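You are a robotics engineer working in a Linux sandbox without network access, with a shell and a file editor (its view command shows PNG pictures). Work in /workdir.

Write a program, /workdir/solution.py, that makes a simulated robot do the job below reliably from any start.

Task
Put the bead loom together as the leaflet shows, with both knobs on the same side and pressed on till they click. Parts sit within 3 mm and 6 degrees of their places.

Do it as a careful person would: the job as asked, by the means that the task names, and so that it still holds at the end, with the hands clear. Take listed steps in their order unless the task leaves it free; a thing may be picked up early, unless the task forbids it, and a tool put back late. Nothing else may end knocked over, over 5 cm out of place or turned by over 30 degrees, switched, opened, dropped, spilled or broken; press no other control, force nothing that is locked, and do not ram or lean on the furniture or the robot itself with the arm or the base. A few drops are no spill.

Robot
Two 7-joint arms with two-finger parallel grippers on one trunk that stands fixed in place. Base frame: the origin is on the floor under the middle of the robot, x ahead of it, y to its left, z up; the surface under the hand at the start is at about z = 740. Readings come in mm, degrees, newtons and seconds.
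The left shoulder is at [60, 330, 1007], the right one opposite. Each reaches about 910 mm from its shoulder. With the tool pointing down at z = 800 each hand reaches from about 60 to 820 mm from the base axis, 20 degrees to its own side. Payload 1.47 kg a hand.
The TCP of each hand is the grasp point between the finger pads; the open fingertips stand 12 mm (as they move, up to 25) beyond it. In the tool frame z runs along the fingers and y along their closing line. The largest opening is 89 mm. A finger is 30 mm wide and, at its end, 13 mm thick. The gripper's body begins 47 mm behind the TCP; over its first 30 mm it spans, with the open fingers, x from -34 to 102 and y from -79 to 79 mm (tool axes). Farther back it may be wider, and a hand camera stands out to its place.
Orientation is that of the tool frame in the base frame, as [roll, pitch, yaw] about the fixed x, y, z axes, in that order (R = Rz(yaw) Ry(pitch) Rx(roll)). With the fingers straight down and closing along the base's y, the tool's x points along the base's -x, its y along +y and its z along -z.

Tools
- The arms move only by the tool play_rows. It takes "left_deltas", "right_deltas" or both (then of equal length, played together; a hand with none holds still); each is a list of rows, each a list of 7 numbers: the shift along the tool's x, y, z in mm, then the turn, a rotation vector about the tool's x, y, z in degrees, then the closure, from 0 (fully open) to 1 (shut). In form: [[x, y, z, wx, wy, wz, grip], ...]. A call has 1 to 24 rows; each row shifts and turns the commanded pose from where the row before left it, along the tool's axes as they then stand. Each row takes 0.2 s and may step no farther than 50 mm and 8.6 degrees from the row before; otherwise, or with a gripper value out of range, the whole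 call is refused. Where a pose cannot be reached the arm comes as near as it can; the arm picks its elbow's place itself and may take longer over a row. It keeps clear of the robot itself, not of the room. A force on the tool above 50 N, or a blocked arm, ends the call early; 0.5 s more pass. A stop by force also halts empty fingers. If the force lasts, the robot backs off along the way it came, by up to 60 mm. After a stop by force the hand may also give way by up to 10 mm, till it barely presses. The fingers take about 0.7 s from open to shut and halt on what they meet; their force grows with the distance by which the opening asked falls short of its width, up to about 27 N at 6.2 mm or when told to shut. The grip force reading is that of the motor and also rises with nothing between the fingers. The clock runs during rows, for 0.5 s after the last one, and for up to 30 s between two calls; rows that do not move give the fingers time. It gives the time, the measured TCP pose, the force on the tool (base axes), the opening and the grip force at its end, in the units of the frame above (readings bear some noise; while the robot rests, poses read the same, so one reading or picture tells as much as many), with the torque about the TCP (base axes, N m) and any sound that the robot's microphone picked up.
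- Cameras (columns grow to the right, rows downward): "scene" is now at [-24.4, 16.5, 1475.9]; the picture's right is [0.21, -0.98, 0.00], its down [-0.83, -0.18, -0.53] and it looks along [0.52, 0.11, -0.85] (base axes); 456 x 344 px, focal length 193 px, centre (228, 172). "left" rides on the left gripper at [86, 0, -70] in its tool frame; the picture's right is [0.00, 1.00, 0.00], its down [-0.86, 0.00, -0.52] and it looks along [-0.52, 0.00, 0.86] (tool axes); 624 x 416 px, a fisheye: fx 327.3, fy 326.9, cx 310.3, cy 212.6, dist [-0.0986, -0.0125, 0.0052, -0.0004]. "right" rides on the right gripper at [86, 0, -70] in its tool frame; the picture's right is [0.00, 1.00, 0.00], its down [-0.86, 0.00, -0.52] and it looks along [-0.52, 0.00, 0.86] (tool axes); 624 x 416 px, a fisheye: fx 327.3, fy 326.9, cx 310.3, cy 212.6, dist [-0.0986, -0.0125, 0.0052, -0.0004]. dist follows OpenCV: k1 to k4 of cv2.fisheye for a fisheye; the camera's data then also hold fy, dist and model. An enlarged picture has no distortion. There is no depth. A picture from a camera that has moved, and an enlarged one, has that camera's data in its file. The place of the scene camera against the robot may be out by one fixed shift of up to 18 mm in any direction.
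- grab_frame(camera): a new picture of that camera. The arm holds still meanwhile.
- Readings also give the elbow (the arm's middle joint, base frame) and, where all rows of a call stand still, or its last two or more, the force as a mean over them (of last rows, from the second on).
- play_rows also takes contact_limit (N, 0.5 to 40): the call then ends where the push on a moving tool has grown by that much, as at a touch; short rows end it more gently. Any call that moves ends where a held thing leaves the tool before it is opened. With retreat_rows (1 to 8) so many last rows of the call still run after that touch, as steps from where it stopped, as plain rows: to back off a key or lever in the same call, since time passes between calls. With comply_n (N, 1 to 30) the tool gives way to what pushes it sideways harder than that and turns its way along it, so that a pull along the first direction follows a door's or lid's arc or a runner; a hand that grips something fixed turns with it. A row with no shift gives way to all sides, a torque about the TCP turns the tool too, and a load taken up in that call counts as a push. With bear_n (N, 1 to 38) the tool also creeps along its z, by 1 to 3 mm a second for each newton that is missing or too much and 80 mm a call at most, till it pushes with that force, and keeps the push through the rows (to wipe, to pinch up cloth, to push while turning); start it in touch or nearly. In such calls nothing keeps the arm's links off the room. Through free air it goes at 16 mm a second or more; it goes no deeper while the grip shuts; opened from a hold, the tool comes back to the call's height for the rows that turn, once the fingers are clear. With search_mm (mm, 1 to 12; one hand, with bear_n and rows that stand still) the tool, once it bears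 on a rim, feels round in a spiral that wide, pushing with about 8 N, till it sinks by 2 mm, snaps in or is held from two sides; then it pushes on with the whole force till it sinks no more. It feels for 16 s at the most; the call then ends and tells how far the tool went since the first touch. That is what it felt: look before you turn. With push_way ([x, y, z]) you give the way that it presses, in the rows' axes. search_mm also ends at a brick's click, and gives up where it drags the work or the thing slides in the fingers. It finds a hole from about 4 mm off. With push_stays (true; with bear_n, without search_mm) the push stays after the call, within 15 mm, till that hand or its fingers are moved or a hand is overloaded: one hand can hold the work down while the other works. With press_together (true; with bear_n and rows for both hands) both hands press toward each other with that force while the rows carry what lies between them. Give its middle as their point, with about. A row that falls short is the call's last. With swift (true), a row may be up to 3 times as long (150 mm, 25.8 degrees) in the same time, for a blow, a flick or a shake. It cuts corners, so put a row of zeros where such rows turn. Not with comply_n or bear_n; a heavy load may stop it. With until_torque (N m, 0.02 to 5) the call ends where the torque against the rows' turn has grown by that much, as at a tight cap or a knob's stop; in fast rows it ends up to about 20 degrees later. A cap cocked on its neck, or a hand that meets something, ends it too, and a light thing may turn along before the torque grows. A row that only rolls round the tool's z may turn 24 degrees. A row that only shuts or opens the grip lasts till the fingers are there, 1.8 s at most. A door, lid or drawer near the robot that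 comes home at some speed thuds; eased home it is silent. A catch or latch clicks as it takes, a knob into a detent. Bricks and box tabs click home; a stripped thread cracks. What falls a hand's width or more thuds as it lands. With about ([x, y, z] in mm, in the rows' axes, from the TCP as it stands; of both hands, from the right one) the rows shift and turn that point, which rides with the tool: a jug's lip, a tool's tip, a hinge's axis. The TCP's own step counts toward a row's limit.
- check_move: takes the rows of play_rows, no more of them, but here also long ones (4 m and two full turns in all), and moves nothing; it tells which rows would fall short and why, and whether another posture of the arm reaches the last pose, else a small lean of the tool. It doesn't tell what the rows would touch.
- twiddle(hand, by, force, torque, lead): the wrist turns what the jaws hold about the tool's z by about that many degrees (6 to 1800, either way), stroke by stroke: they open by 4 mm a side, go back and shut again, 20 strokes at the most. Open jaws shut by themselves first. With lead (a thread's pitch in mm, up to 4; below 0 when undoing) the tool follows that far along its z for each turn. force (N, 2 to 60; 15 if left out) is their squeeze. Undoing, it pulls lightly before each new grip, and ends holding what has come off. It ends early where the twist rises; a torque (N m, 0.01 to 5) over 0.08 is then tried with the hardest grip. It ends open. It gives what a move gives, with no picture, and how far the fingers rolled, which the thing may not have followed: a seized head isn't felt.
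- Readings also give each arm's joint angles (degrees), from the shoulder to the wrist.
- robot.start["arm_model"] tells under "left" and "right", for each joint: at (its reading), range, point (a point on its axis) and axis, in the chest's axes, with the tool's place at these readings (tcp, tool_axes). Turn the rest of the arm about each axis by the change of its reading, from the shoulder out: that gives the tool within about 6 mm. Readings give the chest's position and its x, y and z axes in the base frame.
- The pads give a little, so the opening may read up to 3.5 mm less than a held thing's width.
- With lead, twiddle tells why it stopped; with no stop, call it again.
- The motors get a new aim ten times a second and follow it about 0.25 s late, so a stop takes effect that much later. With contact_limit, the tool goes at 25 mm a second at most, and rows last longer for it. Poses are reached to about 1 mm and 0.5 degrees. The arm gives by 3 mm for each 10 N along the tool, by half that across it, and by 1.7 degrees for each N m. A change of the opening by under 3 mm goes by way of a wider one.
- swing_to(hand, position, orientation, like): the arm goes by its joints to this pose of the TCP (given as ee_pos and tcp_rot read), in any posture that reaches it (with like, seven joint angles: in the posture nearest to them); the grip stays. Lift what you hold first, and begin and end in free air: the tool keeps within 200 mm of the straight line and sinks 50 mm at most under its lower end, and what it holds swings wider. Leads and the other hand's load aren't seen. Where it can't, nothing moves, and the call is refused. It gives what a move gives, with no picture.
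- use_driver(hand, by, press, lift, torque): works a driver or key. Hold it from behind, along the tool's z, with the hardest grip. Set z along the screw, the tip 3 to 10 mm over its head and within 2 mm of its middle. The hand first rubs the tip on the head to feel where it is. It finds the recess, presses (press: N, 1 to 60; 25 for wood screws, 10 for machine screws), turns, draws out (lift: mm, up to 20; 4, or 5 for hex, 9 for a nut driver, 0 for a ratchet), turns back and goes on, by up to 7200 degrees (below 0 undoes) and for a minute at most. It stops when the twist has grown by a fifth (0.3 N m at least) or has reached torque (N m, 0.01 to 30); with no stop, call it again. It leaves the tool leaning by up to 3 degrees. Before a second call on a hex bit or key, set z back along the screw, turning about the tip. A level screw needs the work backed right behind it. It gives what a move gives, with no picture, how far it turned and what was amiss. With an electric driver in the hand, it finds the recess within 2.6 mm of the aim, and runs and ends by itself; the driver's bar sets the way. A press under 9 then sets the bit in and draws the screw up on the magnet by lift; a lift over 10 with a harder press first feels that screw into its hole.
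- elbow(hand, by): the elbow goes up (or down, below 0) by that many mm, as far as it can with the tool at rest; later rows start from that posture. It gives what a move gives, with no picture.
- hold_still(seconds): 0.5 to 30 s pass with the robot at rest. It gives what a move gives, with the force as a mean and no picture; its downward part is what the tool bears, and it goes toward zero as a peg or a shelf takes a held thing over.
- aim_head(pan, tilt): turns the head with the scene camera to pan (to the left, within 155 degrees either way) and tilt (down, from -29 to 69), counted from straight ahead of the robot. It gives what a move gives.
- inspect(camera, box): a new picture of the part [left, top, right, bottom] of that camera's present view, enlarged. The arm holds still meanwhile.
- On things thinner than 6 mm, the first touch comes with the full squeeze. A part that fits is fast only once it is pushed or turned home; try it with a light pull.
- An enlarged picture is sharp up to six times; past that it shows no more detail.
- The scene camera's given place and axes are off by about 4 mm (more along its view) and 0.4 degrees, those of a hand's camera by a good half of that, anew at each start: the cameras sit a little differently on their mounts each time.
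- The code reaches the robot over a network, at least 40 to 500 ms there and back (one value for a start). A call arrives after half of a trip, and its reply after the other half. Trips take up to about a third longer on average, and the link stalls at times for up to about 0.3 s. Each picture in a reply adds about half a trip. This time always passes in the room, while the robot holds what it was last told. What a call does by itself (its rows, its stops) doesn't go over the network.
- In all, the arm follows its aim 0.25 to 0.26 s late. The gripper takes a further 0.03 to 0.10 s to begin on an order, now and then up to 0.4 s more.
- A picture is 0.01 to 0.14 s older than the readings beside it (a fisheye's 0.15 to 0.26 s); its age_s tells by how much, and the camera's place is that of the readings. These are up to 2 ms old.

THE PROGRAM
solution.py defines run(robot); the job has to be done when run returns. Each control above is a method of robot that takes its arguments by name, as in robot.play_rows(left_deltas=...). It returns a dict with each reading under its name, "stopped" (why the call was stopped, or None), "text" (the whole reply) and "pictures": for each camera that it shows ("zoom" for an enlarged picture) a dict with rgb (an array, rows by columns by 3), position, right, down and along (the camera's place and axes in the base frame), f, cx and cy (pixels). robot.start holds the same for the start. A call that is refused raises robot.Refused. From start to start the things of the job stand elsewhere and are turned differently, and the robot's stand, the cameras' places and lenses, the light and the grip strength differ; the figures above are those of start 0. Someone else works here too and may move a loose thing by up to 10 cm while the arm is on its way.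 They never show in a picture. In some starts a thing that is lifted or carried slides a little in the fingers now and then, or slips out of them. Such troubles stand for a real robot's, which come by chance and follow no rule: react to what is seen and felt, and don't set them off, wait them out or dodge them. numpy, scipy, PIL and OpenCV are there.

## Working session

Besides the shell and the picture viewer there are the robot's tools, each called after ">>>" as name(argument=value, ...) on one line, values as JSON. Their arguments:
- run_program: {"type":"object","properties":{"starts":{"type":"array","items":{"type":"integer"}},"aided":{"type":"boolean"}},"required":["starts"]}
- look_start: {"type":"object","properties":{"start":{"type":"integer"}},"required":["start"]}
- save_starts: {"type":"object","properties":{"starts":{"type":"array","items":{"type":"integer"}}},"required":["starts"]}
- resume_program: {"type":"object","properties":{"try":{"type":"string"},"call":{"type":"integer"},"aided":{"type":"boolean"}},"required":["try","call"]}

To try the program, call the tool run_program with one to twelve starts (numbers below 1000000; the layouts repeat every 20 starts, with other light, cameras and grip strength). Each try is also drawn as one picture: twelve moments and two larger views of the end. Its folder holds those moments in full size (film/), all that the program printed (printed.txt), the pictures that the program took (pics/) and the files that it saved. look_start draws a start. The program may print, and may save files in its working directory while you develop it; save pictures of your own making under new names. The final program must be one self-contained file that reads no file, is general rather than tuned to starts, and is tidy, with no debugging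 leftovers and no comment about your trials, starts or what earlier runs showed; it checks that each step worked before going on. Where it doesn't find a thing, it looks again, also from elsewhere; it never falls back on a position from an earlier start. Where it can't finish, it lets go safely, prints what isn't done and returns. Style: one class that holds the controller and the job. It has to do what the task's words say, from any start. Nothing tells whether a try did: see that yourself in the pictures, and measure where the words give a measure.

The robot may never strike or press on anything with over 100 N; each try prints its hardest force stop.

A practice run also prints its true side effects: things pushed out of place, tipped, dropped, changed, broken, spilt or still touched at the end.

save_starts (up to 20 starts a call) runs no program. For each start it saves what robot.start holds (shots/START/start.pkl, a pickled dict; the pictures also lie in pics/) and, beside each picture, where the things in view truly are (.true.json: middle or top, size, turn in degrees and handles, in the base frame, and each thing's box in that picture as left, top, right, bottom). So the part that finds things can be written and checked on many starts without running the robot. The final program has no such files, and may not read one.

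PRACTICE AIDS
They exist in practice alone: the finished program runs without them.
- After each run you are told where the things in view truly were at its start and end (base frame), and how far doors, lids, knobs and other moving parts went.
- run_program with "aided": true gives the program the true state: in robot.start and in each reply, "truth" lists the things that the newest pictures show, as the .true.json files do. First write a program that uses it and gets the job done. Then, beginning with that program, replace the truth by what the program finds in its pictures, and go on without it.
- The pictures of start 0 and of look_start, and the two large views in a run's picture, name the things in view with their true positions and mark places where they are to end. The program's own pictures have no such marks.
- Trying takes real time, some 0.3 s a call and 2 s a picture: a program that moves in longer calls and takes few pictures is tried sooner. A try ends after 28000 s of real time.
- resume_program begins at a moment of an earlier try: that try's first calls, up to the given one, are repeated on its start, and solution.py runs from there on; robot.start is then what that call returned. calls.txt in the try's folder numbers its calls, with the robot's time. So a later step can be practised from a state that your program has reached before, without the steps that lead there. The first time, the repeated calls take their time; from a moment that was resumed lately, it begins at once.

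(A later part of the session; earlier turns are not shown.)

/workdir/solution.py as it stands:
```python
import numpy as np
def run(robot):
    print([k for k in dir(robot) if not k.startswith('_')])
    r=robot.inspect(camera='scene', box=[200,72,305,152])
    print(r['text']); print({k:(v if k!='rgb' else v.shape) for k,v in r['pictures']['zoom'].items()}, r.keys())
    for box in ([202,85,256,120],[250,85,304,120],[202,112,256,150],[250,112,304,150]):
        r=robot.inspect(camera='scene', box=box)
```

View /workdir/runs/003_start17/film.png

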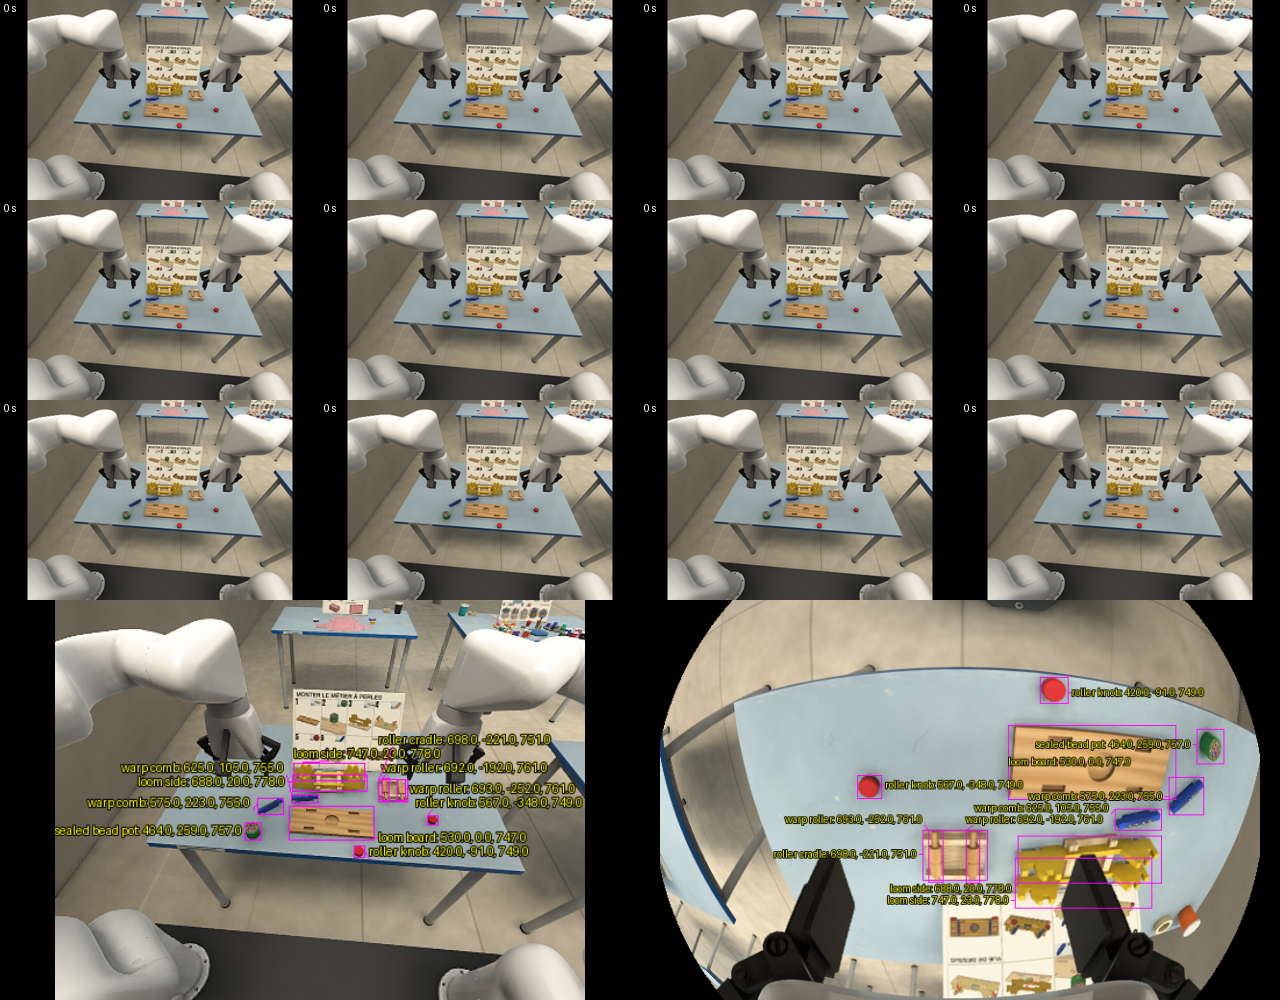

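View /workdir/pics/z.png

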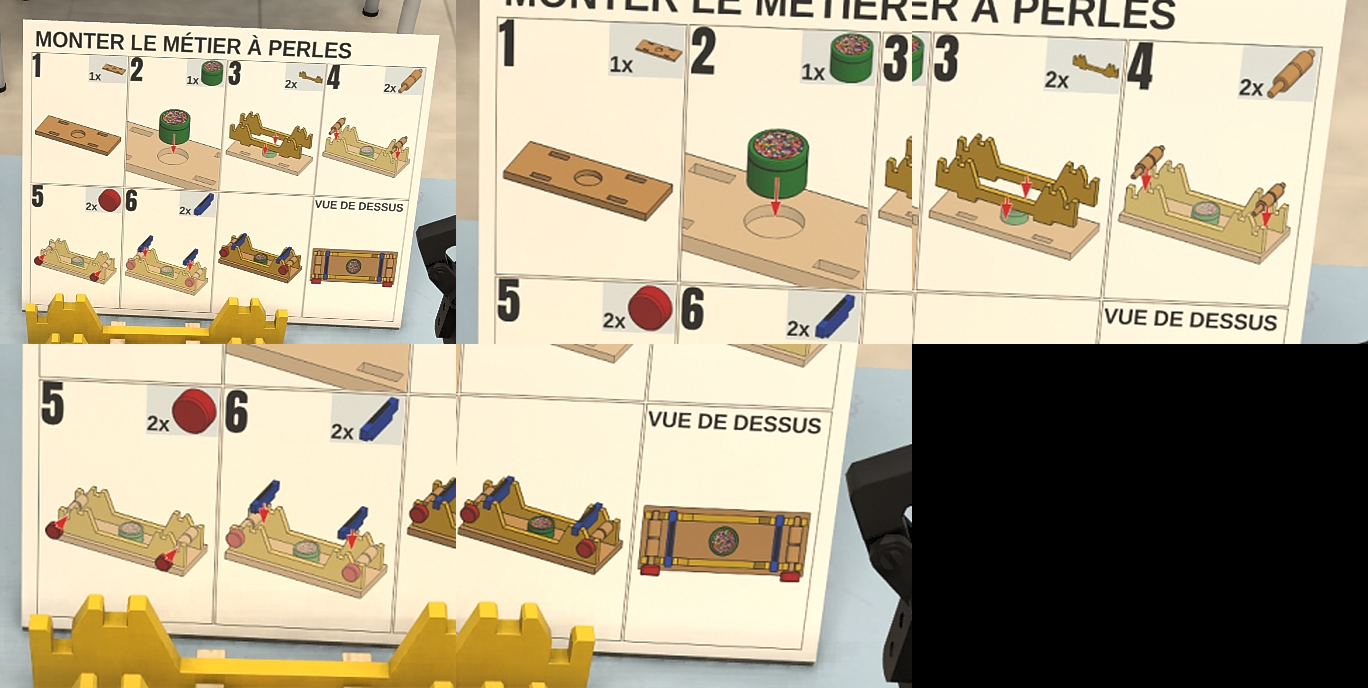

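```bash
cd /workdir; sed -n 80,300p truth_all.txt | awk '{$1=$1};1' | sed 's/\.0//g; s/\[740, [0-9]*\]//; s/\[74[18], [0-9]*\]//' | sed -E 's/\] \[[0-9, ]+\]/]/' | tr '\n' ';' | sed 's/;---/\n---/g'
```

```text
warp roller [605, -342, 761] -63 90 
--- 6;loom board [495, 3, 747] -77 0 ;loom side [621, -48, 778] -88 0 ;loom side [681, -46, 778] -88 0 ;roller cradle [520, -335, 751] -104 0 ;roller knob [474, -231, 749] -133 0 ;roller knob [626, -287, 749] 53 0 ;sealed bead pot [410, 238, 757] -100 0 ;side rest [651, -47, 752] -88 0 ;warp comb [483, 371, 755] -38 0 ;warp comb [546, 269, 755] -123 0 ;warp roller [507, -364, 761] -104 90 ;warp roller [522, -306, 761] -104 90 
--- 7;loom board [271, -20, 747] -88 0 ;loom leaflet [713, 23, 873] -101 0 ;loom side [436, -102, 778] -92 0 ;loom side [496, -104, 778] -92 0 ;roller cradle [394, -348, 751] -88 0 ;roller knob [367, -230, 749] 28 0 ;roller knob [379, -152, 749] 75 0 ;sealed bead pot [435, 178, 757] -96 0 ;side rest [466, -103, 752] -92 0 ;warp comb [338, 360, 755] 134 0 ;warp comb [347, 227, 755] -29 0 ;warp roller [388, -319, 761] -88 90 ;warp roller [389, -379, 761] -88 90 
--- 8;loom board [460, 14, 747] -97 0 ;loom leaflet [805, 39, 873] -88 0 ;loom side [600, 77, 778] -94 0 ;loom side [660, 73, 778] -94 0 ;roller cradle [586, -294, 751] -129 0 ;roller knob [332, -218, 749] -142 0 ;roller knob [346, 8, 749] 14 0 ;sealed bead pot [594, 283, 757] -134 0 ;side rest [630, 75, 752] -94 0 ;warp comb [367, 161, 755] 179 0 ;warp comb [460, 269, 755] -110 0 ;warp roller [562, -314, 761] -129 90 ;warp roller [600, -267, 761] -129 90 
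--- 9;loom board [456, -55, 747] 104 0 ;loom side [587, -77, 778] -83 0 ;loom side [647, -70, 778] -83 0 ;roller cradle [585, -312, 751] -91 0 ;roller knob [409, -398, 749] 90 0 ;roller knob [582, -399, 749] 0 0 ;sealed bead pot [669, 116, 757] 151 0 ;side rest [617, -73, 752] -83 0 ;warp comb [488, 255, 755] -1 0 ;warp comb [632, 241, 755] -41 0 ;warp roller [579, -343, 761] -91 90 ;warp roller [580, -283, 761] -91 90 
--- 10;loom board [309, 17, 747] -94 0 ;loom leaflet [759, -116, 873] -90 0 ;loom side [507, -30, 778] -74 0 ;loom side [565, -14, 778] -74 0 ;roller cradle [423, -253, 751] -79 0 ;roller knob [261, -269, 749] 104 0 ;roller knob [394, -439, 749] -84 0 ;sealed bead pot [473, 191, 757] 119 0 ;side rest [536, -22, 752] -74 0 ;warp comb [395, 312, 755] 164 0 ;warp comb [415, 48, 755] -175 0 ;warp roller [412, -226, 761] -79 90 ;warp roller [424, -285, 761] -79 90 
--- 11;loom board [397, -157, 747] -99 0 ;loom leaflet [822, -198, 873] -106 0 ;loom side [544, -141, 778] -91 0 ;loom side [604, -143, 778] -91 0 ;roller cradle [506, -440, 751] -99 0 ;roller knob [397, -392, 749] 152 0 ;roller knob [552, -328, 749] -114 0 ;sealed bead pot [646, 154, 757] -168 0 ;side rest [574, -142, 752] -91 0 ;warp comb [412, 59, 755] 92 0 ;warp comb [428, 211, 755] -144 0 ;warp roller [496, -470, 761] -99 90 ;warp roller [505, -411, 761] -99 90 
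--- 12;loom board [441, -116, 747] 78 0 ;loom side [565, -167, 778] -89 0 ;loom side [625, -166, 778] -89 0 ;roller cradle [567, -417, 751] -82 0 ;roller knob [465, -371, 749] 172 0 ;roller knob [535, -551, 749] 25 0 ;sealed bead pot [696, -202, 757] 27 0 ;side rest [595, -166, 752] -89 0 ;warp comb [565, 207, 755] -67 0 ;warp comb [704, -52, 755] 36 0 ;warp roller [557, -389, 761] -82 90 ;warp roller [566, -448, 761] -82 90 
--- 13;loom board [310, -102, 747] -103 0 ;loom leaflet [703, -2, 873] -88 0 ;loom side [463, -128, 778] -70 0 ;loom side [519, -108, 778] -70 0 ;roller cradle [451, -341, 751] -92 0 ;roller knob [333, -387, 749] 18 0 ;roller knob [569, -371, 749] -111 0 ;sealed bead pot [518, 88, 757] -84 0 ;side rest [491, -118, 752] -70 0 ;warp comb [312, 116, 755] 28 0 ;warp comb [430, 90, 755] 163 0 ;warp roller [445, -372, 761] -92 90 ;warp roller [447, -312, 761] -92 90 
--- 14;loom board [305, -137, 747] -81 0 ;loom leaflet [762, -100, 873] -89 0 ;loom side [466, -84, 778] -99 0 ;loom side [525, -93, 778] -99 0 ;roller cradle [447, -403, 751] -107 0 ;roller knob [457, -271, 749] 123 0 ;roller knob [561, -409, 749] -15 0 ;sealed bead pot [407, 102, 757] 63 0 ;side rest [495, -89, 752] -99 0 ;warp comb [277, 174, 755] -171 0 ;warp comb [339, 122, 755] 12 0 ;warp roller [432, -431, 761] -107 90 ;warp roller [450, -374, 761] -107 90 
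--- 15;loom board [422, -111, 747] -86 0 ;loom leaflet [780, -11, 873] -98 0 ;loom side [531, -113, 778] -93 0 ;loom side [591, -116, 778] -93 0 ;roller cradle [395, -353, 751] -96 0 ;roller knob [293, -140, 749] 22 0 ;roller knob [566, -416, 749] 11 0 ;sealed bead pot [536, 81, 757] -68 0 ;side rest [561, -115, 752] -93 0 ;warp comb [312, 110, 755] 144 0 ;warp comb [583, 208, 755] -114 0 ;warp roller [387, -383, 761] -96 90 ;warp roller [393, -323, 761] -96 90 
--- 16;loom board [314, -27, 747] -100 0 ;loom leaflet [766, -108, 873] -89 0 ;loom side [467, 47, 778] -78 0 ;loom side [526, 60, 778] -78 0 ;roller cradle [466, -246, 751] -85 0 ;roller knob [351, -243, 749] 139 0 ;roller knob [443, -369, 749] -140 0 ;sealed bead pot [610, 157, 757] 38 0 ;side rest [497, 53, 752] -78 0 ;warp comb [356, 233, 755] 76 0 ;warp comb [418, 371, 755] 135 0 ;warp roller [458, -217, 761] -85 90 ;warp roller [463, -277, 761] -85 90 
--- 17;loom board [530, 0, 747] -90 0 ;loom side [688, 20, 778] -87 0 ;loom side [747, 23, 778] -87 0 ;roller cradle [698, -221, 751] -90 0 ;roller knob [420, -91, 749] 123 0 ;roller knob [567, -348, 749] 84 0 ;sealed bead pot [464, 259, 757] 25 0 ;warp comb [575, 223, 755] -139 0 ;warp comb [625, 105, 755] 11 0 ;warp roller [692, -192, 761] -90 90 ;warp roller [693, -252, 761] -90 90 
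--- 18;loom board [322, -38, 747] -83 0 ;loom side [544, -59, 778] -89 0 ;loom side [604, -58, 778] -89 0 ;roller cradle [423, -262, 751] -82 0 ;roller knob [317, -309, 749] -22 0 ;roller knob [578, -416, 749] 172 0 ;sealed bead pot [482, 250, 757] -89 0 ;side rest [574, -58, 752] -89 0 ;warp comb [458, 25, 755] 20 0 ;warp comb [634, 136, 755] -130 0 ;warp roller [414, -234, 761] -82 90 ;warp roller [422, -293, 761] -82 90 
--- 19;loom board [319, 27, 747] -95 0 ;loom leaflet [715, 76, 873] -85 0 ;loom side [461, 38, 778] -110 0 ;loom side [518, 18, 778] -110 0 ;roller cradle [408, -308, 751] -79 0 ;roller knob [346, -200, 749] -68 0 ;roller knob [454, -150, 749] 124 0 ;sealed bead pot [426, 223, 757] 116 0 ;side rest [490, 28, 752] -110 0 ;warp comb [246, 249, 755] 18 0 ;warp comb [328, 358, 755] -16 0 ;warp roller [397, -280, 761] -79 90 ;warp roller [408, -339, 761] -79 90 ;
```

```bash
cd /workdir; mkdir -p dev; cat > dev/base.py <<'EOF'
import numpy as np, cv2, pickle
from scipy.spatial.transform import Rotation as Rot

def rotm(rpy): return Rot.from_euler('xyz', rpy, degrees=True).as_matrix()
def rpy(R): return Rot.from_matrix(R).as_euler('xyz', degrees=True).tolist()
def Rz(a): return Rot.from_euler('z', a, degrees=True).as_matrix()
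def Ry(a): return Rot.from_euler('y', a, degrees=True).as_matrix()
def Rx(a): return Rot.from_euler('x', a, degrees=True).as_matrix()
DOWN=np.diag([-1.,1,-1])
CAM=np.array([86.,0,-70]); CAMZ=np.array([-0.518,0,0.855])
class B:
    def __init__(s, robot):
        s.r=robot; s.last=robot.start; s.grip={'left':0.,'right':0.}; s.truth={}
        s.note(robot.start)
    def note(s,r):
        if 'left_ee_pos' in r: s.last=r
        return r
    def pose(s,h): return np.array(s.last[h+'_ee_pos']), rotm(s.last[h+'_tcp_rot'])
    def rows(s,h,p,R,g=None,step=40,turn=8,p0=None,R0=None):
        if p0 is None: p0,R0=s.pose(h)
        if g is None: g=s.grip[h]
        rv=Rot.from_matrix(R0.T@R).as_rotvec(degrees=True)
        n=int(max(1,np.ceil(np.linalg.norm(p-p0)/step),np.ceil(np.linalg.norm(rv)/turn)))
        out=[];Rc=R0
        for i in range(n):
            out.append(list(map(float,Rc.T@((p-p0)/n)))+list(map(float,rv/n))+[float(g)])
            Rc=Rc@Rot.from_rotvec(rv/n,degrees=True).as_matrix()
        return out
    def go(s,h,p,R,g=None,step=40,turn=8,**kw):
        p=np.array(p,float)
        rows=s.rows(h,p,R,g,step,turn)
        if g is not None: s.grip[h]=g
        while rows:
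            r=s.note(s.r.play_rows(**{h+'_deltas':rows[:24]},**kw)); rows=rows[24:]
            if r['stopped']: print('STOP',r['stopped']); break
        q,Q=s.pose(h)
        print(h,'go',np.round(p,1),'err',np.round(q-p,1),np.round(Rot.from_matrix(R.T@Q).as_rotvec(degrees=True),2),'F',r[h+'_wrist_force'],'w',r[h+'_grip_width'],'t',r['clock'],'q',r[h+'_joint angles'])
        return r
    def campose(s,target,dist,R):
        return np.array(target,float)-R@(CAMZ*dist+CAM)
EOF
cat > dev/e1.py <<'EOF'
def run(robot):
    b=B(robot)
    T={}
    for t in robot.start['truth']: T.setdefault(t['name'],[]).append(t)
    print(robot.start['truth'][0])
    r=b.go('right',[445,-250,1000],DOWN)
    print(r['text']); print(r.keys(), r['pictures'].keys())
    # top view of rollers
    R=DOWN@Ry(31)
    def look(h,c,d,R,zoom=None):
        b.go(h,b.campose(c,d,R),R)
        r=robot.grab_frame(camera=h)
        if zoom: robot.inspect(camera=h,box=zoom)
    Z=[156,104,468,312]
    look('right',T['roller cradle'][0]['centre'],200,R,Z)
    look('right',T['roller cradle'][0]['centre'],200,Rz(70)@DOWN,Z)
    look('right',[514,-44,749],200,R,[234,156,390,260])
    look('right',T['loom board'][0]['centre'],240,R,[60,40,564,376])
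    b.go('right',[350,-250,1000],DOWN)
    look('left',[537,277,755],200,R,[208,139,416,277])
    look('left',[537,277,755],200,Rz(25)@DOWN,[208,139,416,277])
    look('left',[377,364,757],200,DOWN,[234,156,390,260])
    look('left',[565,76,778],250,DOWN@Ry(-10),[60,40,564,376])
EOF
cat dev/base.py dev/e1.py > solution.py
```

```text
(no output)
```

>>> run_program(starts=[0], aided=true)

```text
start 0: the program ran to its end; ended at 27 s after 26 calls; force stops 0; side effects: none; picture: runs/004_start0/film.png
truly, at the start (base frame, mm): loom board middle [376.0, 11.0, 747.0], turned -113.0 degrees; loom side middle [565.0, 76.0, 778.0], turned -93.0 degrees; warp roller middle [479.0, -200.0, 761.0], turned -93.0 degrees; warp comb middle [537.0, 277.0, 755.0], turned 25.0 degrees; loom side middle [625.0, 73.0, 778.0], turned -93.0 degrees; warp roller middle [476.0, -260.0, 761.0], turned -93.0 degrees; warp comb middle [551.0, 388.0, 755.0], turned -135.0 degrees; sealed bead pot middle [377.0, 364.0, 757.0], turned 39.0 degrees; roller knob middle [514.0, -44.0, 749.0], turned 174.0 degrees; roller knob middle [611.0, -210.0, 749.0], turned 148.0 degrees; roller cradle middle [483.0, -229.0, 751.0], turned -93.0 degrees; side rest middle [595.0, 75.0, 752.0], turned -93.0 degrees
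truly, at the end (base frame, mm): loom board middle [376.0, 11.0, 747.0], turned -113.0 degrees; loom side middle [565.0, 76.0, 778.0], turned -93.0 degrees; warp roller middle [479.0, -200.0, 761.0], turned -93.0 degrees; warp comb middle [537.0, 277.0, 755.0], turned 25.0 degrees; loom side middle [625.0, 73.0, 778.0], turned -93.0 degrees; warp roller middle [476.0, -260.0, 761.0], turned -93.0 degrees; warp comb middle [551.0, 388.0, 755.0], turned -135.0 degrees; sealed bead pot middle [377.0, 364.0, 757.0], turned 39.0 degrees; roller knob middle [514.0, -44.0, 749.0], turned 174.0 degrees; roller knob middle [611.0, -210.0, 749.0], turned 148.0 degrees; side rest middle [595.0, 75.0, 752.0], turned -93.0 degrees; roller cradle middle [483.0, -229.0, 751.0], turned -93.0 degrees; loom leaflet middle [788.0, 132.0, 873.0], turned -90.0 degrees
1, -0.02, -0.03]
left_grip_width: 88.8
left_finger_force: 0.0
left_joint angles: [81.7, -45.2, -45.9, 124.8, -30.7, 90.1, -134.4]
left_elbow: [70.6, 518.9, 1240.9]
right_ee_pos: [443.0, -250.7, 1002.3]
right_tcp_rot: [179.9, 0.0, -180.0]
right_wrist_force: [0.1, 0.2, 0.2]
right_ft_torque: [-0.02, -0.01, 0.0]
right_grip_width: 88.8
right_finger_force: 0.1
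right_joint angles: [38.0, -17.9, -23.5, 127.7, -7.4, 68.9, -161.8]
right_elbow: [39.3, -371.4, 1299.7]
right joints allow a turn about the tool's z of: [350.0, -60.0]
chest position: [0.2, -0.1, 1006.9]
chest axes: [[1.0, 0.0, 0.0], [0.0, 1.0, 0.0], [0.0, 0.0, 1.0]]
head pan, tilt: [12.0, 57.8]
dict_keys(['stopped', 'text', 'clock', 'left_ee_pos', 'left_tcp_rot', 'left_wrist_force', 'left_ft_torque', 'left_grip_width', 'left_finger_force', 'left_joint angles', 'left_elbow', 'right_ee_pos', 'right_tcp_rot', 'right_wrist_force', 'right_ft_torque', 'right_grip_width', 'right_finger_force', 'right_joint angles', 'right_elbow', "right joints allow a turn about the tool's z of", 'chest position', 'chest axes', 'head pan, tilt', 'truth', 'pictures']) dict_keys([])
right go [ 519.9 -229.   846.6] err [ 2.2 -0.2 -3.3] [-0.    0.    0.17] F [-0.1, -0.6, -0.1] w 88.8 t 3.4 q [17.9, 34.0, -10.3, 90.6, 9.7, 87.0, -175.3]
right go [ 477.  -245.5  852. ] err [6.9 1.9 0.8] [-2.54  3.8   9.87] F [-0.1, -0.3, 0.2] w 88.8 t 6.7 q [-55.4, 106.1, 113.3, 122.5, -89.1, 121.8, -175.4]
right go [550.9 -44.  844.6] err [-1.3  1.5 -2. ] [0.05 0.1  0.09] F [0.7, -0.1, 0.0] w 88.8 t 10.0 q [-4.8, 89.5, 103.1, 53.0, -71.5, 120.2, -123.1]
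right go [412.8  11.  882.6] err [ 0.2 -1.6  0.6] [ 0.15 -0.2   0.09] F [0.6, -0.3, 0.0] w 88.8 t 12.2 q [-13.4, 96.4, 110.3, 87.3, -64.9, 116.5, -95.2]
right go [ 350. -250. 1000.] err [ 2.3  0.3 -1.8] [-0.2  0.4 -0.1] F [0.5, 0.0, -0.2] w 88.8 t 15.9 q [-56.2, 99.7, 137.3, 133.4, -60.1, 129.8, -95.9]
left go [573.9 277.  850.6] err [ 0.8  0.3 -1. ] [ 0.1 -0.2  0. ] F [0.6, 0.4, -0.4] w 88.8 t 18.2 q [150.1, -59.1, -120.4, 72.0, -35.5, 102.6, -152.2]
left go [521.  269.6 856. ] err [0.3 0.2 0.5] [-0.1  0.  -0. ] F [-0.5, -0.4, 0.5] w 88.8 t 20.6 q [115.8, -29.0, -103.8, 124.9, -35.9, 53.5, -121.6]
left go [359.4 364.  858. ] err [-1.1 -1.   1.9] [ 0.2 -0.2  0.1] F [-0.3, -0.5, 0.3] w 88.8 t 23.0 q [55.9, -49.3, -62.8, 155.8, -49.0, 62.7, -148.4]
left go [497.2  76.  912. ] err [-0.3 -1.3 -3.3] [-0.38  0.2   0.1 ] F [-0.5, -1.2, -0.8] w 88.8 t 26.2 q [144.2, -15.8, -108.8, 121.9, -28.3, 48.2, -128.2]
```

```bash
cd /workdir; cat > dev/mont.py <<'EOF'
import sys,glob
from PIL import Image, ImageDraw
def mont(fs,out,cols=3,scale=1.0):
    ims=[Image.open(f).convert('RGB') for f in fs]
    w=int(max(i.size[0] for i in ims)*scale);h=int(max(i.size[1] for i in ims)*scale)
    W=Image.new('RGB',(w*min(cols,len(ims)),h*((len(ims)+cols-1)//cols)))
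    for s,i in enumerate(ims):
        if scale!=1: i=i.resize((int(i.size[0]*scale),int(i.size[1]*scale)),Image.LANCZOS)
        ImageDraw.Draw(i).text((2,2),'/'.join(fs[s].split('/')[-3::2]),fill=(255,0,255))
        W.paste(i,((s%cols)*w,(s//cols)*h))
    W.save(out)
if __name__=='__main__':
    mont(sys.argv[3:],'/workdir/pics/z.png',int(sys.argv[1]),float(sys.argv[2]))
EOF
python3 dev/mont.py 3 1 runs/004_start0/pics/*zoom.png; head -c 1500 runs/004_start0/printed.txt
```

```text
{'name': 'loom board', 'centre': [376.0, 11.0, 747.0], 'size': [280.0, 108.0, 14.0], 'yaw': -113.0, 'tilt': 0, 'foot_top_z': [740.0, 754.0]}
right go [ 445. -250. 1000.] err [-2.  -0.7  2.3] [-0.1  0.  -0. ] F [0.1, 0.2, 0.2] w 88.8 t 1.5 q [38.0, -17.9, -23.5, 127.7, -7.4, 68.9, -161.8]
clock: 1.5
left_ee_pos: [392.6, 245.0, 1060.4]
left_tcp_rot: [-180.0, 0.1, -179.9]
left_wrist_force: [0.2, -0.1, 0.3]
left_ft_torque: [-0.01, -0.02, -0.03]
left_grip_width: 88.8
left_finger_force: 0.0
left_joint angles: [81.7, -45.2, -45.9, 124.8, -30.7, 90.1, -134.4]
left_elbow: [70.6, 518.9, 1240.9]
right_ee_pos: [443.0, -250.7, 1002.3]
right_tcp_rot: [179.9, 0.0, -180.0]
right_wrist_force: [0.1, 0.2, 0.2]
right_ft_torque: [-0.02, -0.01, 0.0]
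right_grip_width: 88.8
right_finger_force: 0.1
right_joint angles: [38.0, -17.9, -23.5, 127.7, -7.4, 68.9, -161.8]
right_elbow: [39.3, -371.4, 1299.7]
right joints allow a turn about the tool's z of: [350.0, -60.0]
chest position: [0.2, -0.1, 1006.9]
chest axes: [[1.0, 0.0, 0.0], [0.0, 1.0, 0.0], [0.0, 0.0, 1.0]]
head pan, tilt: [12.0, 57.8]
dict_keys(['stopped', 'text', 'clock', 'left_ee_pos', 'left_tcp_rot', 'left_wrist_force', 'left_ft_torque', 'left_grip_width', 'left_finger_force', 'left_joint angles', 'left_elbow', 'right_ee_pos', 'right_tcp_rot', 'right_wrist_force', 'right_ft_torque', 'right_grip_width', 'right_finger_force', 'right_joint angles', 'right_elbow', "right joints allow a turn about the tool's z of", 'chest position', 'chest axes', 
```

View /workdir/pics/z.png

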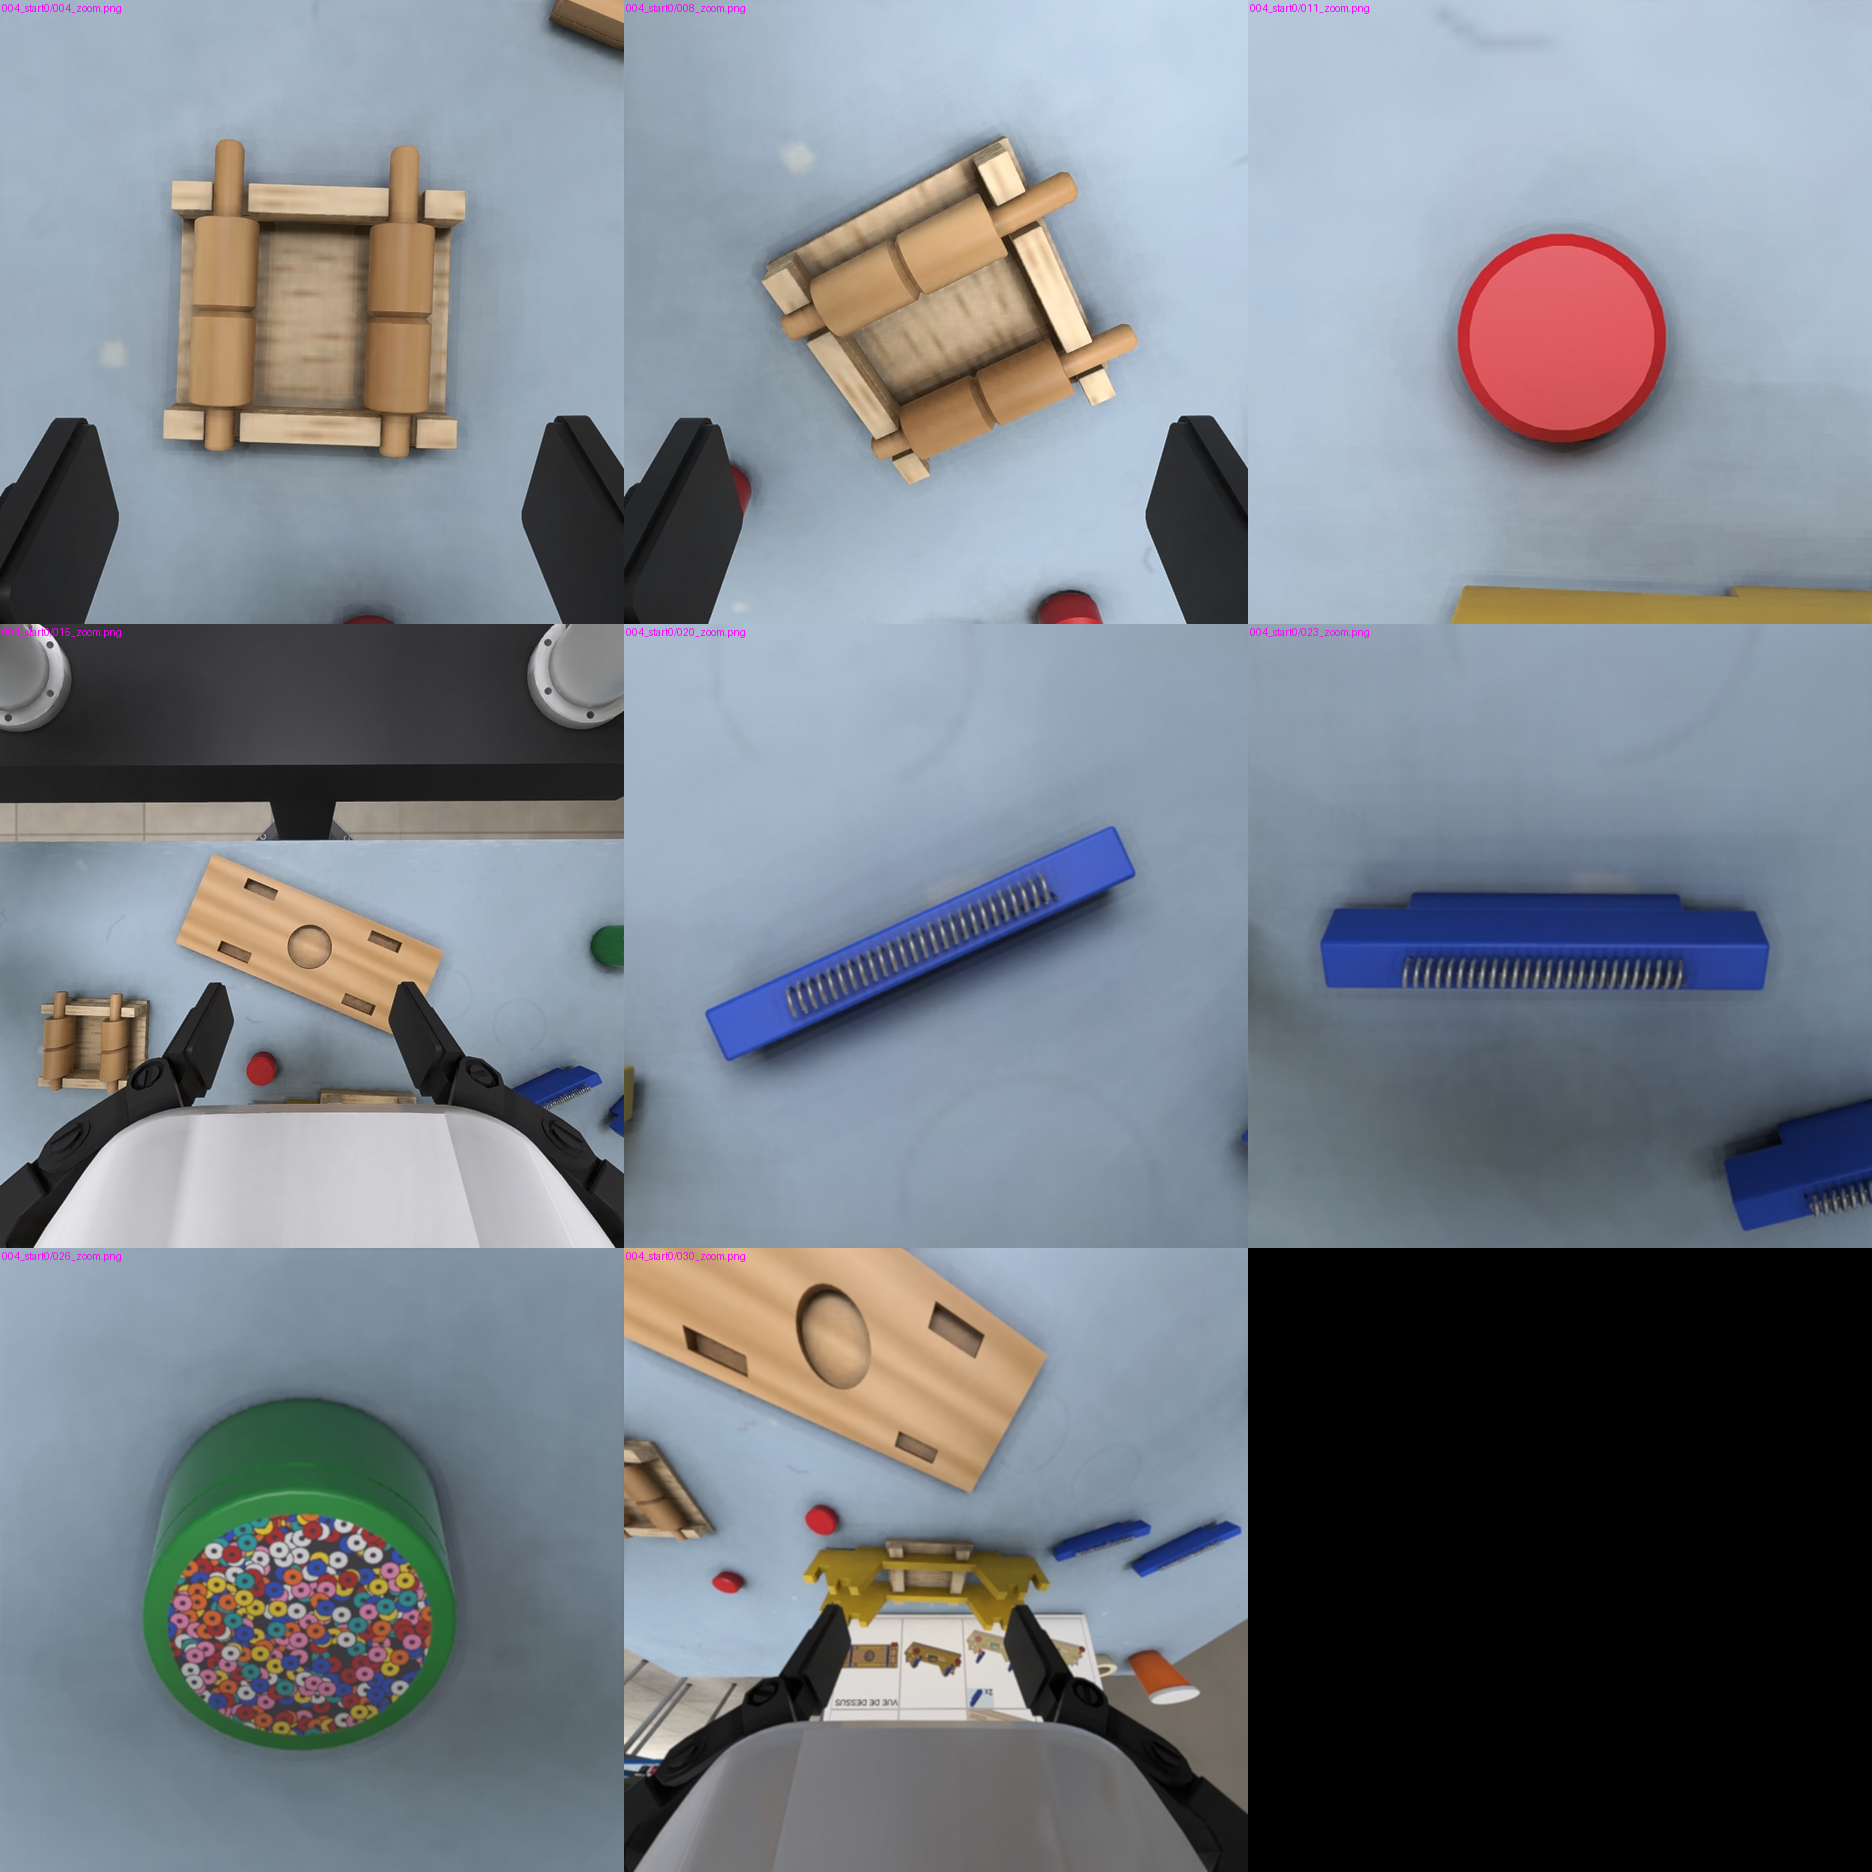

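```bash
cd /workdir; cat > dev/base.py <<'EOF'
import numpy as np, cv2, pickle
from scipy.spatial.transform import Rotation as Rot

def rotm(rpy): return Rot.from_euler('xyz', rpy, degrees=True).as_matrix()
def rpy(R): return Rot.from_matrix(R).as_euler('xyz', degrees=True).tolist()
def Rz(a): return Rot.from_euler('z', a, degrees=True).as_matrix()
def Ry(a): return Rot.from_euler('y', a, degrees=True).as_matrix()
def Rx(a): return Rot.from_euler('x', a, degrees=True).as_matrix()
DOWN=np.diag([-1.,1,-1])
CAM=np.array([86.,0,-70]); CAMZ=np.array([-0.518,0,0.855])
class B:
    def __init__(s, robot):
        s.r=robot; s.last=robot.start; s.grip={'left':0.,'right':0.}; s.truth={}
        s.note(robot.start); s.cmd={h:s.pose(h) for h in ('left','right')}; s.log=[]
    def note(s,r):
        if 'left_ee_pos' in r: s.last=r
        return r
    def pose(s,h): return np.array(s.last[h+'_ee_pos']), rotm(s.last[h+'_tcp_rot'])
    def rows(s,h,p,R,g=None,step=40,turn=8):
        p0,R0=s.cmd[h]
        if g is None: g=s.grip[h]
        rv=Rot.from_matrix(R0.T@R).as_rotvec(degrees=True)
        n=int(max(1,np.ceil(np.linalg.norm(p-p0)/step),np.ceil(np.linalg.norm(rv)/turn)))
        out=[];Rc=R0
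        for i in range(n):
            out.append(list(map(float,Rc.T@((p-p0)/n)))+list(map(float,rv/n))+[float(g)])
            Rc=Rc@Rot.from_rotvec(rv/n,degrees=True).as_matrix()
        return out
    def show(s,h,tag,r=None):
        r=r or s.last
        q,Q=s.pose(h); p,R=s.cmd[h]
        print(h,tag,np.round(q,1),'err',np.round(q-p,1),np.round(Rot.from_matrix(R.T@Q).as_rotvec(degrees=True),2),'F',r[h+'_wrist_force'],'w',r[h+'_grip_width'],r[h+'_finger_force'],'t',r['clock'],'q',np.round(r[h+'_joint angles']).astype(int).tolist(), r['stopped'] or '')
    def go(s,h,p,R,g=None,step=40,turn=8,still=2,**kw):
        p=np.array(p,float)
        if g is not None: s.grip[h]=g
        rows=s.rows(h,p,R,g,step,turn)+[[0,0,0,0,0,0,s.grip[h]]]*still
        s.cmd[h]=(p,R)
        while rows:
            r=s.note(s.r.play_rows(**{h+'_deltas':rows[:24]},**kw)); rows=rows[24:]
            if r['stopped']: break
        s.show(h,'go',r)
        if r['stopped']: s.cmd[h]=s.pose(h)
        return r
    def swing(s,h,p,R,like=None):
        kw={} if like is None else {'like':list(map(float,like))}
        r=s.note(s.r.swing_to(hand=h,position=list(map(float,p)),orientation=rpy(R),**kw))
        s.cmd[h]=(np.array(p,float),R); s.show(h,'swing',r); return r
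    def setgrip(s,h,g):
        s.grip[h]=g
        r=s.note(s.r.play_rows(**{h+'_deltas':[[0,0,0,0,0,0,g]]})); s.show(h,'grip %.2f'%g,r); return r
    def hold(s,h,t=1):
        r=s.note(s.r.hold_still(seconds=t)); s.show(h,'hold',r); return r
    def campose(s,target,dist,R):
        return np.array(target,float)-R@(CAMZ*dist+CAM)
    def zoom(s,h,half=156,c=(312,208),tag=''):
        r=s.r.inspect(camera=h,box=[int(c[0]-half),int(c[1]-half),int(c[0]+half),int(c[1]+half)])
        s.log.append(dict(tag=tag,hand=h,pic=r['pictures']['zoom'],state={k:v for k,v in s.last.items() if k not in('pictures','truth','text')},truth=r.get('truth')))
        return r
    def save(s): pickle.dump(s.log,open('log.pkl','wb'))
EOF
cat > dev/e2.py <<'EOF'
def run(robot):
    b=B(robot)
    h='right'
    b.go(h,[400,-330,900],DOWN,still=0); b.hold(h); b.hold(h)
    b.go(h,[380,-330,800],DOWN,still=0); b.go(h,[380,-330,790],DOWN,still=0);  b.hold(h)
    for g in (0,0.25,0.5,0.65,0.8,0.9,1.0):
        b.setgrip(h,g)
        r=b.go(h,[380,-330,740],DOWN,step=4,contact_limit=3,still=0)
        if g==0: print(r['text'])
        b.hold(h)
        b.go(h,[380,-330,775],DOWN)
    b.go(h,[400,-250,950],DOWN,g=0)
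    R=Rx(-59)@Rz(-90)@DOWN
    print(R)
    R=Rx(-50)@Rz(-90)@DOWN
    b.swing('left',b.campose([400,-250,1020],380,R),R)
    for g in (0,0.5,1):
        b.setgrip(h,g); b.zoom('left',150,tag='grip side'); b.zoom('right',200,tag='own')
    b.swing(h,[400,-250,950],Rz(-90)@DOWN)
    for g in (0,0.5,1):
        b.setgrip(h,g); b.zoom('left',150,tag='grip front')
    b.save()
EOF
cat dev/base.py dev/e2.py > solution.py
```

```text
(no output)
```

>>> run_program(starts=[0], aided=true)

```text
start 0: the program ran to its end; ended at 73 s after 52 calls; force stops 1, the hardest at 50 N; side effects: none; picture: runs/005_start0/film.png
truly, at the start (base frame, mm): loom board middle [376.0, 11.0, 747.0], turned -113.0 degrees; loom side middle [565.0, 76.0, 778.0], turned -93.0 degrees; warp roller middle [479.0, -200.0, 761.0], turned -93.0 degrees; warp comb middle [537.0, 277.0, 755.0], turned 25.0 degrees; loom side middle [625.0, 73.0, 778.0], turned -93.0 degrees; warp roller middle [476.0, -260.0, 761.0], turned -93.0 degrees; warp comb middle [551.0, 388.0, 755.0], turned -135.0 degrees; sealed bead pot middle [377.0, 364.0, 757.0], turned 39.0 degrees; roller knob middle [514.0, -44.0, 749.0], turned 174.0 degrees; roller knob middle [611.0, -210.0, 749.0], turned 148.0 degrees; roller cradle middle [483.0, -229.0, 751.0], turned -93.0 degrees; side rest middle [595.0, 75.0, 752.0], turned -93.0 degrees
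truly, at the end (base frame, mm): loom board middle [376.0, 11.0, 747.0], turned -113.0 degrees; loom side middle [565.0, 76.0, 778.0], turned -93.0 degrees; warp roller middle [479.0, -200.0, 761.0], turned -93.0 degrees; warp comb middle [537.0, 277.0, 755.0], turned 25.0 degrees; loom side middle [625.0, 73.0, 778.0], turned -93.0 degrees; warp roller middle [476.0, -260.0, 761.0], turned -93.0 degrees; warp comb middle [551.0, 388.0, 755.0], turned -135.0 degrees; sealed bead pot middle [377.0, 364.0, 757.0], turned 39.0 degrees; roller knob middle [514.0, -44.0, 749.0], turned 174.0 degrees; roller knob middle [611.0, -210.0, 749.0], turned 148.0 degrees; roller cradle middle [483.0, -229.0, 751.0], turned -93.0 degrees; side rest middle [595.0, 75.0, 752.0], turned -93.0 degrees
e
right hold [ 381.2 -330.7  765.1] err [0. 0. 0.] [0. 0. 0.] F [0.2, 0.2, 0.2] w 8.1 0.1 t 45.6 q [83, -14, -90, 158, -33, 26, -157] 
right go [ 379.7 -330.8  774.8] err [-0.3 -0.8 -0.2] [-0.   0.  -0.1] F [0.6, 0.8, 0.8] w 8.1 0.0 t 47.0 q [75, -16, -82, 158, -35, 29, -155] 
right grip 1.00 [ 379.7 -330.8  774.8] err [-0.3 -0.8 -0.2] [-0.   0.  -0.1] F [0.2, 1.0, -0.2] w 0.1 20.8 t 48.1 q [75, -16, -82, 158, -35, 29, -155] 
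right go [ 379.7 -330.8  764.6] err [-0.3 -0.8 24.6] [-0.   0.  -0.1] F [0.0, 0.5, -0.5] w 0.1 21.1 t 49.7 q [83, -14, -90, 158, -34, 26, -156] stopped in row 5 (right hand): the force on the tool changed by as much as was asked; the commanded pose now lies on the row's line, as far along as the tool got
right hold [ 379.4 -329.8  764.6] err [-0.3  1.   0. ] [0. 0. 0.] F [0.1, 0.2, -0.3] w 0.1 20.4 t 51.4 q [83, -14, -90, 158, -34, 26, -156] 
right go [ 380.7 -329.4  775.1] err [0.7 0.6 0.1] [-0. -0.  0.] F [-0.9, -0.3, 0.7] w 0.1 20.2 t 52.7 q [76, -17, -83, 158, -35, 29, -155] 
right go [ 401.5 -248.6  948.9] err [ 1.5  1.4 -1.1] [-0.1 -0.   0. ] F [-0.3, -0.5, 0.3] w 88.9 0.0 t 54.9 q [67, -33, -47, 140, -26, 66, -144] 
[[-2.22044605e-16  1.00000000e+00  0.00000000e+00]
 [ 5.15038075e-01  1.14361426e-16 -8.57167301e-01]
 [-8.57167301e-01 -1.90329375e-16 -5.15038075e-01]]
left swing [ 400.1   16.1 1098.9] err [ 0.1 -0.4 -0. ] [ 0.15  0.2  -0.13] F [-0.4, 0.0, -0.8] w 88.8 0.2 t 60.1 q [13, -21, 10, 130, 58, 62, 88] 
right grip 0.00 [ 401.7 -248.6  948.8] err [ 1.7  1.4 -1.2] [-0.1 -0.   0. ] F [-0.9, 0.3, 0.8] w 88.9 0.1 t 61.0 q [67, -33, -48, 140, -26, 66, -144] 
right grip 0.50 [ 401.7 -248.6  948.8] err [ 1.7  1.4 -1.2] [-0.1 -0.   0. ] F [0.6, 0.6, -0.2] w 44.8 0.0 t 63.1 q [67, -33, -48, 140, -26, 66, -144] 
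right grip 1.00 [ 401.7 -248.6  948.8] err [ 1.7  1.4 -1.2] [-0.1 -0.   0. ] F [0.1, 0.3, -0.9] w 0.0 20.2 t 65.0 q [67, -33, -48, 140, -26, 66, -144] 
right swing [ 399.7 -250.1  949.7] err [-0.3 -0.1 -0.3] [ 0.1 -0.1 -0.1] F [-0.1, 1.0, 0.2] w 0.0 20.7 t 67.8 q [6, -22, 7, 142, 3, 61, -79] 
right grip 0.00 [ 399.6 -250.   949.9] err [-0.4  0.  -0.1] [ 0.1 -0.1 -0.2] F [0.0, 0.0, -0.3] w 88.5 0.0 t 69.3 q [6, -22, 7, 142, 3, 61, -80] 
right grip 0.50 [ 399.6 -250.1  949.8] err [-0.4 -0.1 -0.2] [ 0.1 -0.1 -0.2] F [-0.4, 0.2, 0.3] w 44.6 0.0 t 71.0 q [6, -22, 7, 142, 3, 61, -80] 
right grip 1.00 [ 399.6 -250.1  949.9] err [-0.4 -0.1 -0.1] [ 0.1 -0.1 -0.2] F [-0.4, 0.0, 0.8] w 0.2 21.2 t 72.6 q [6, -22, 7, 142, 3, 61, -80]
```

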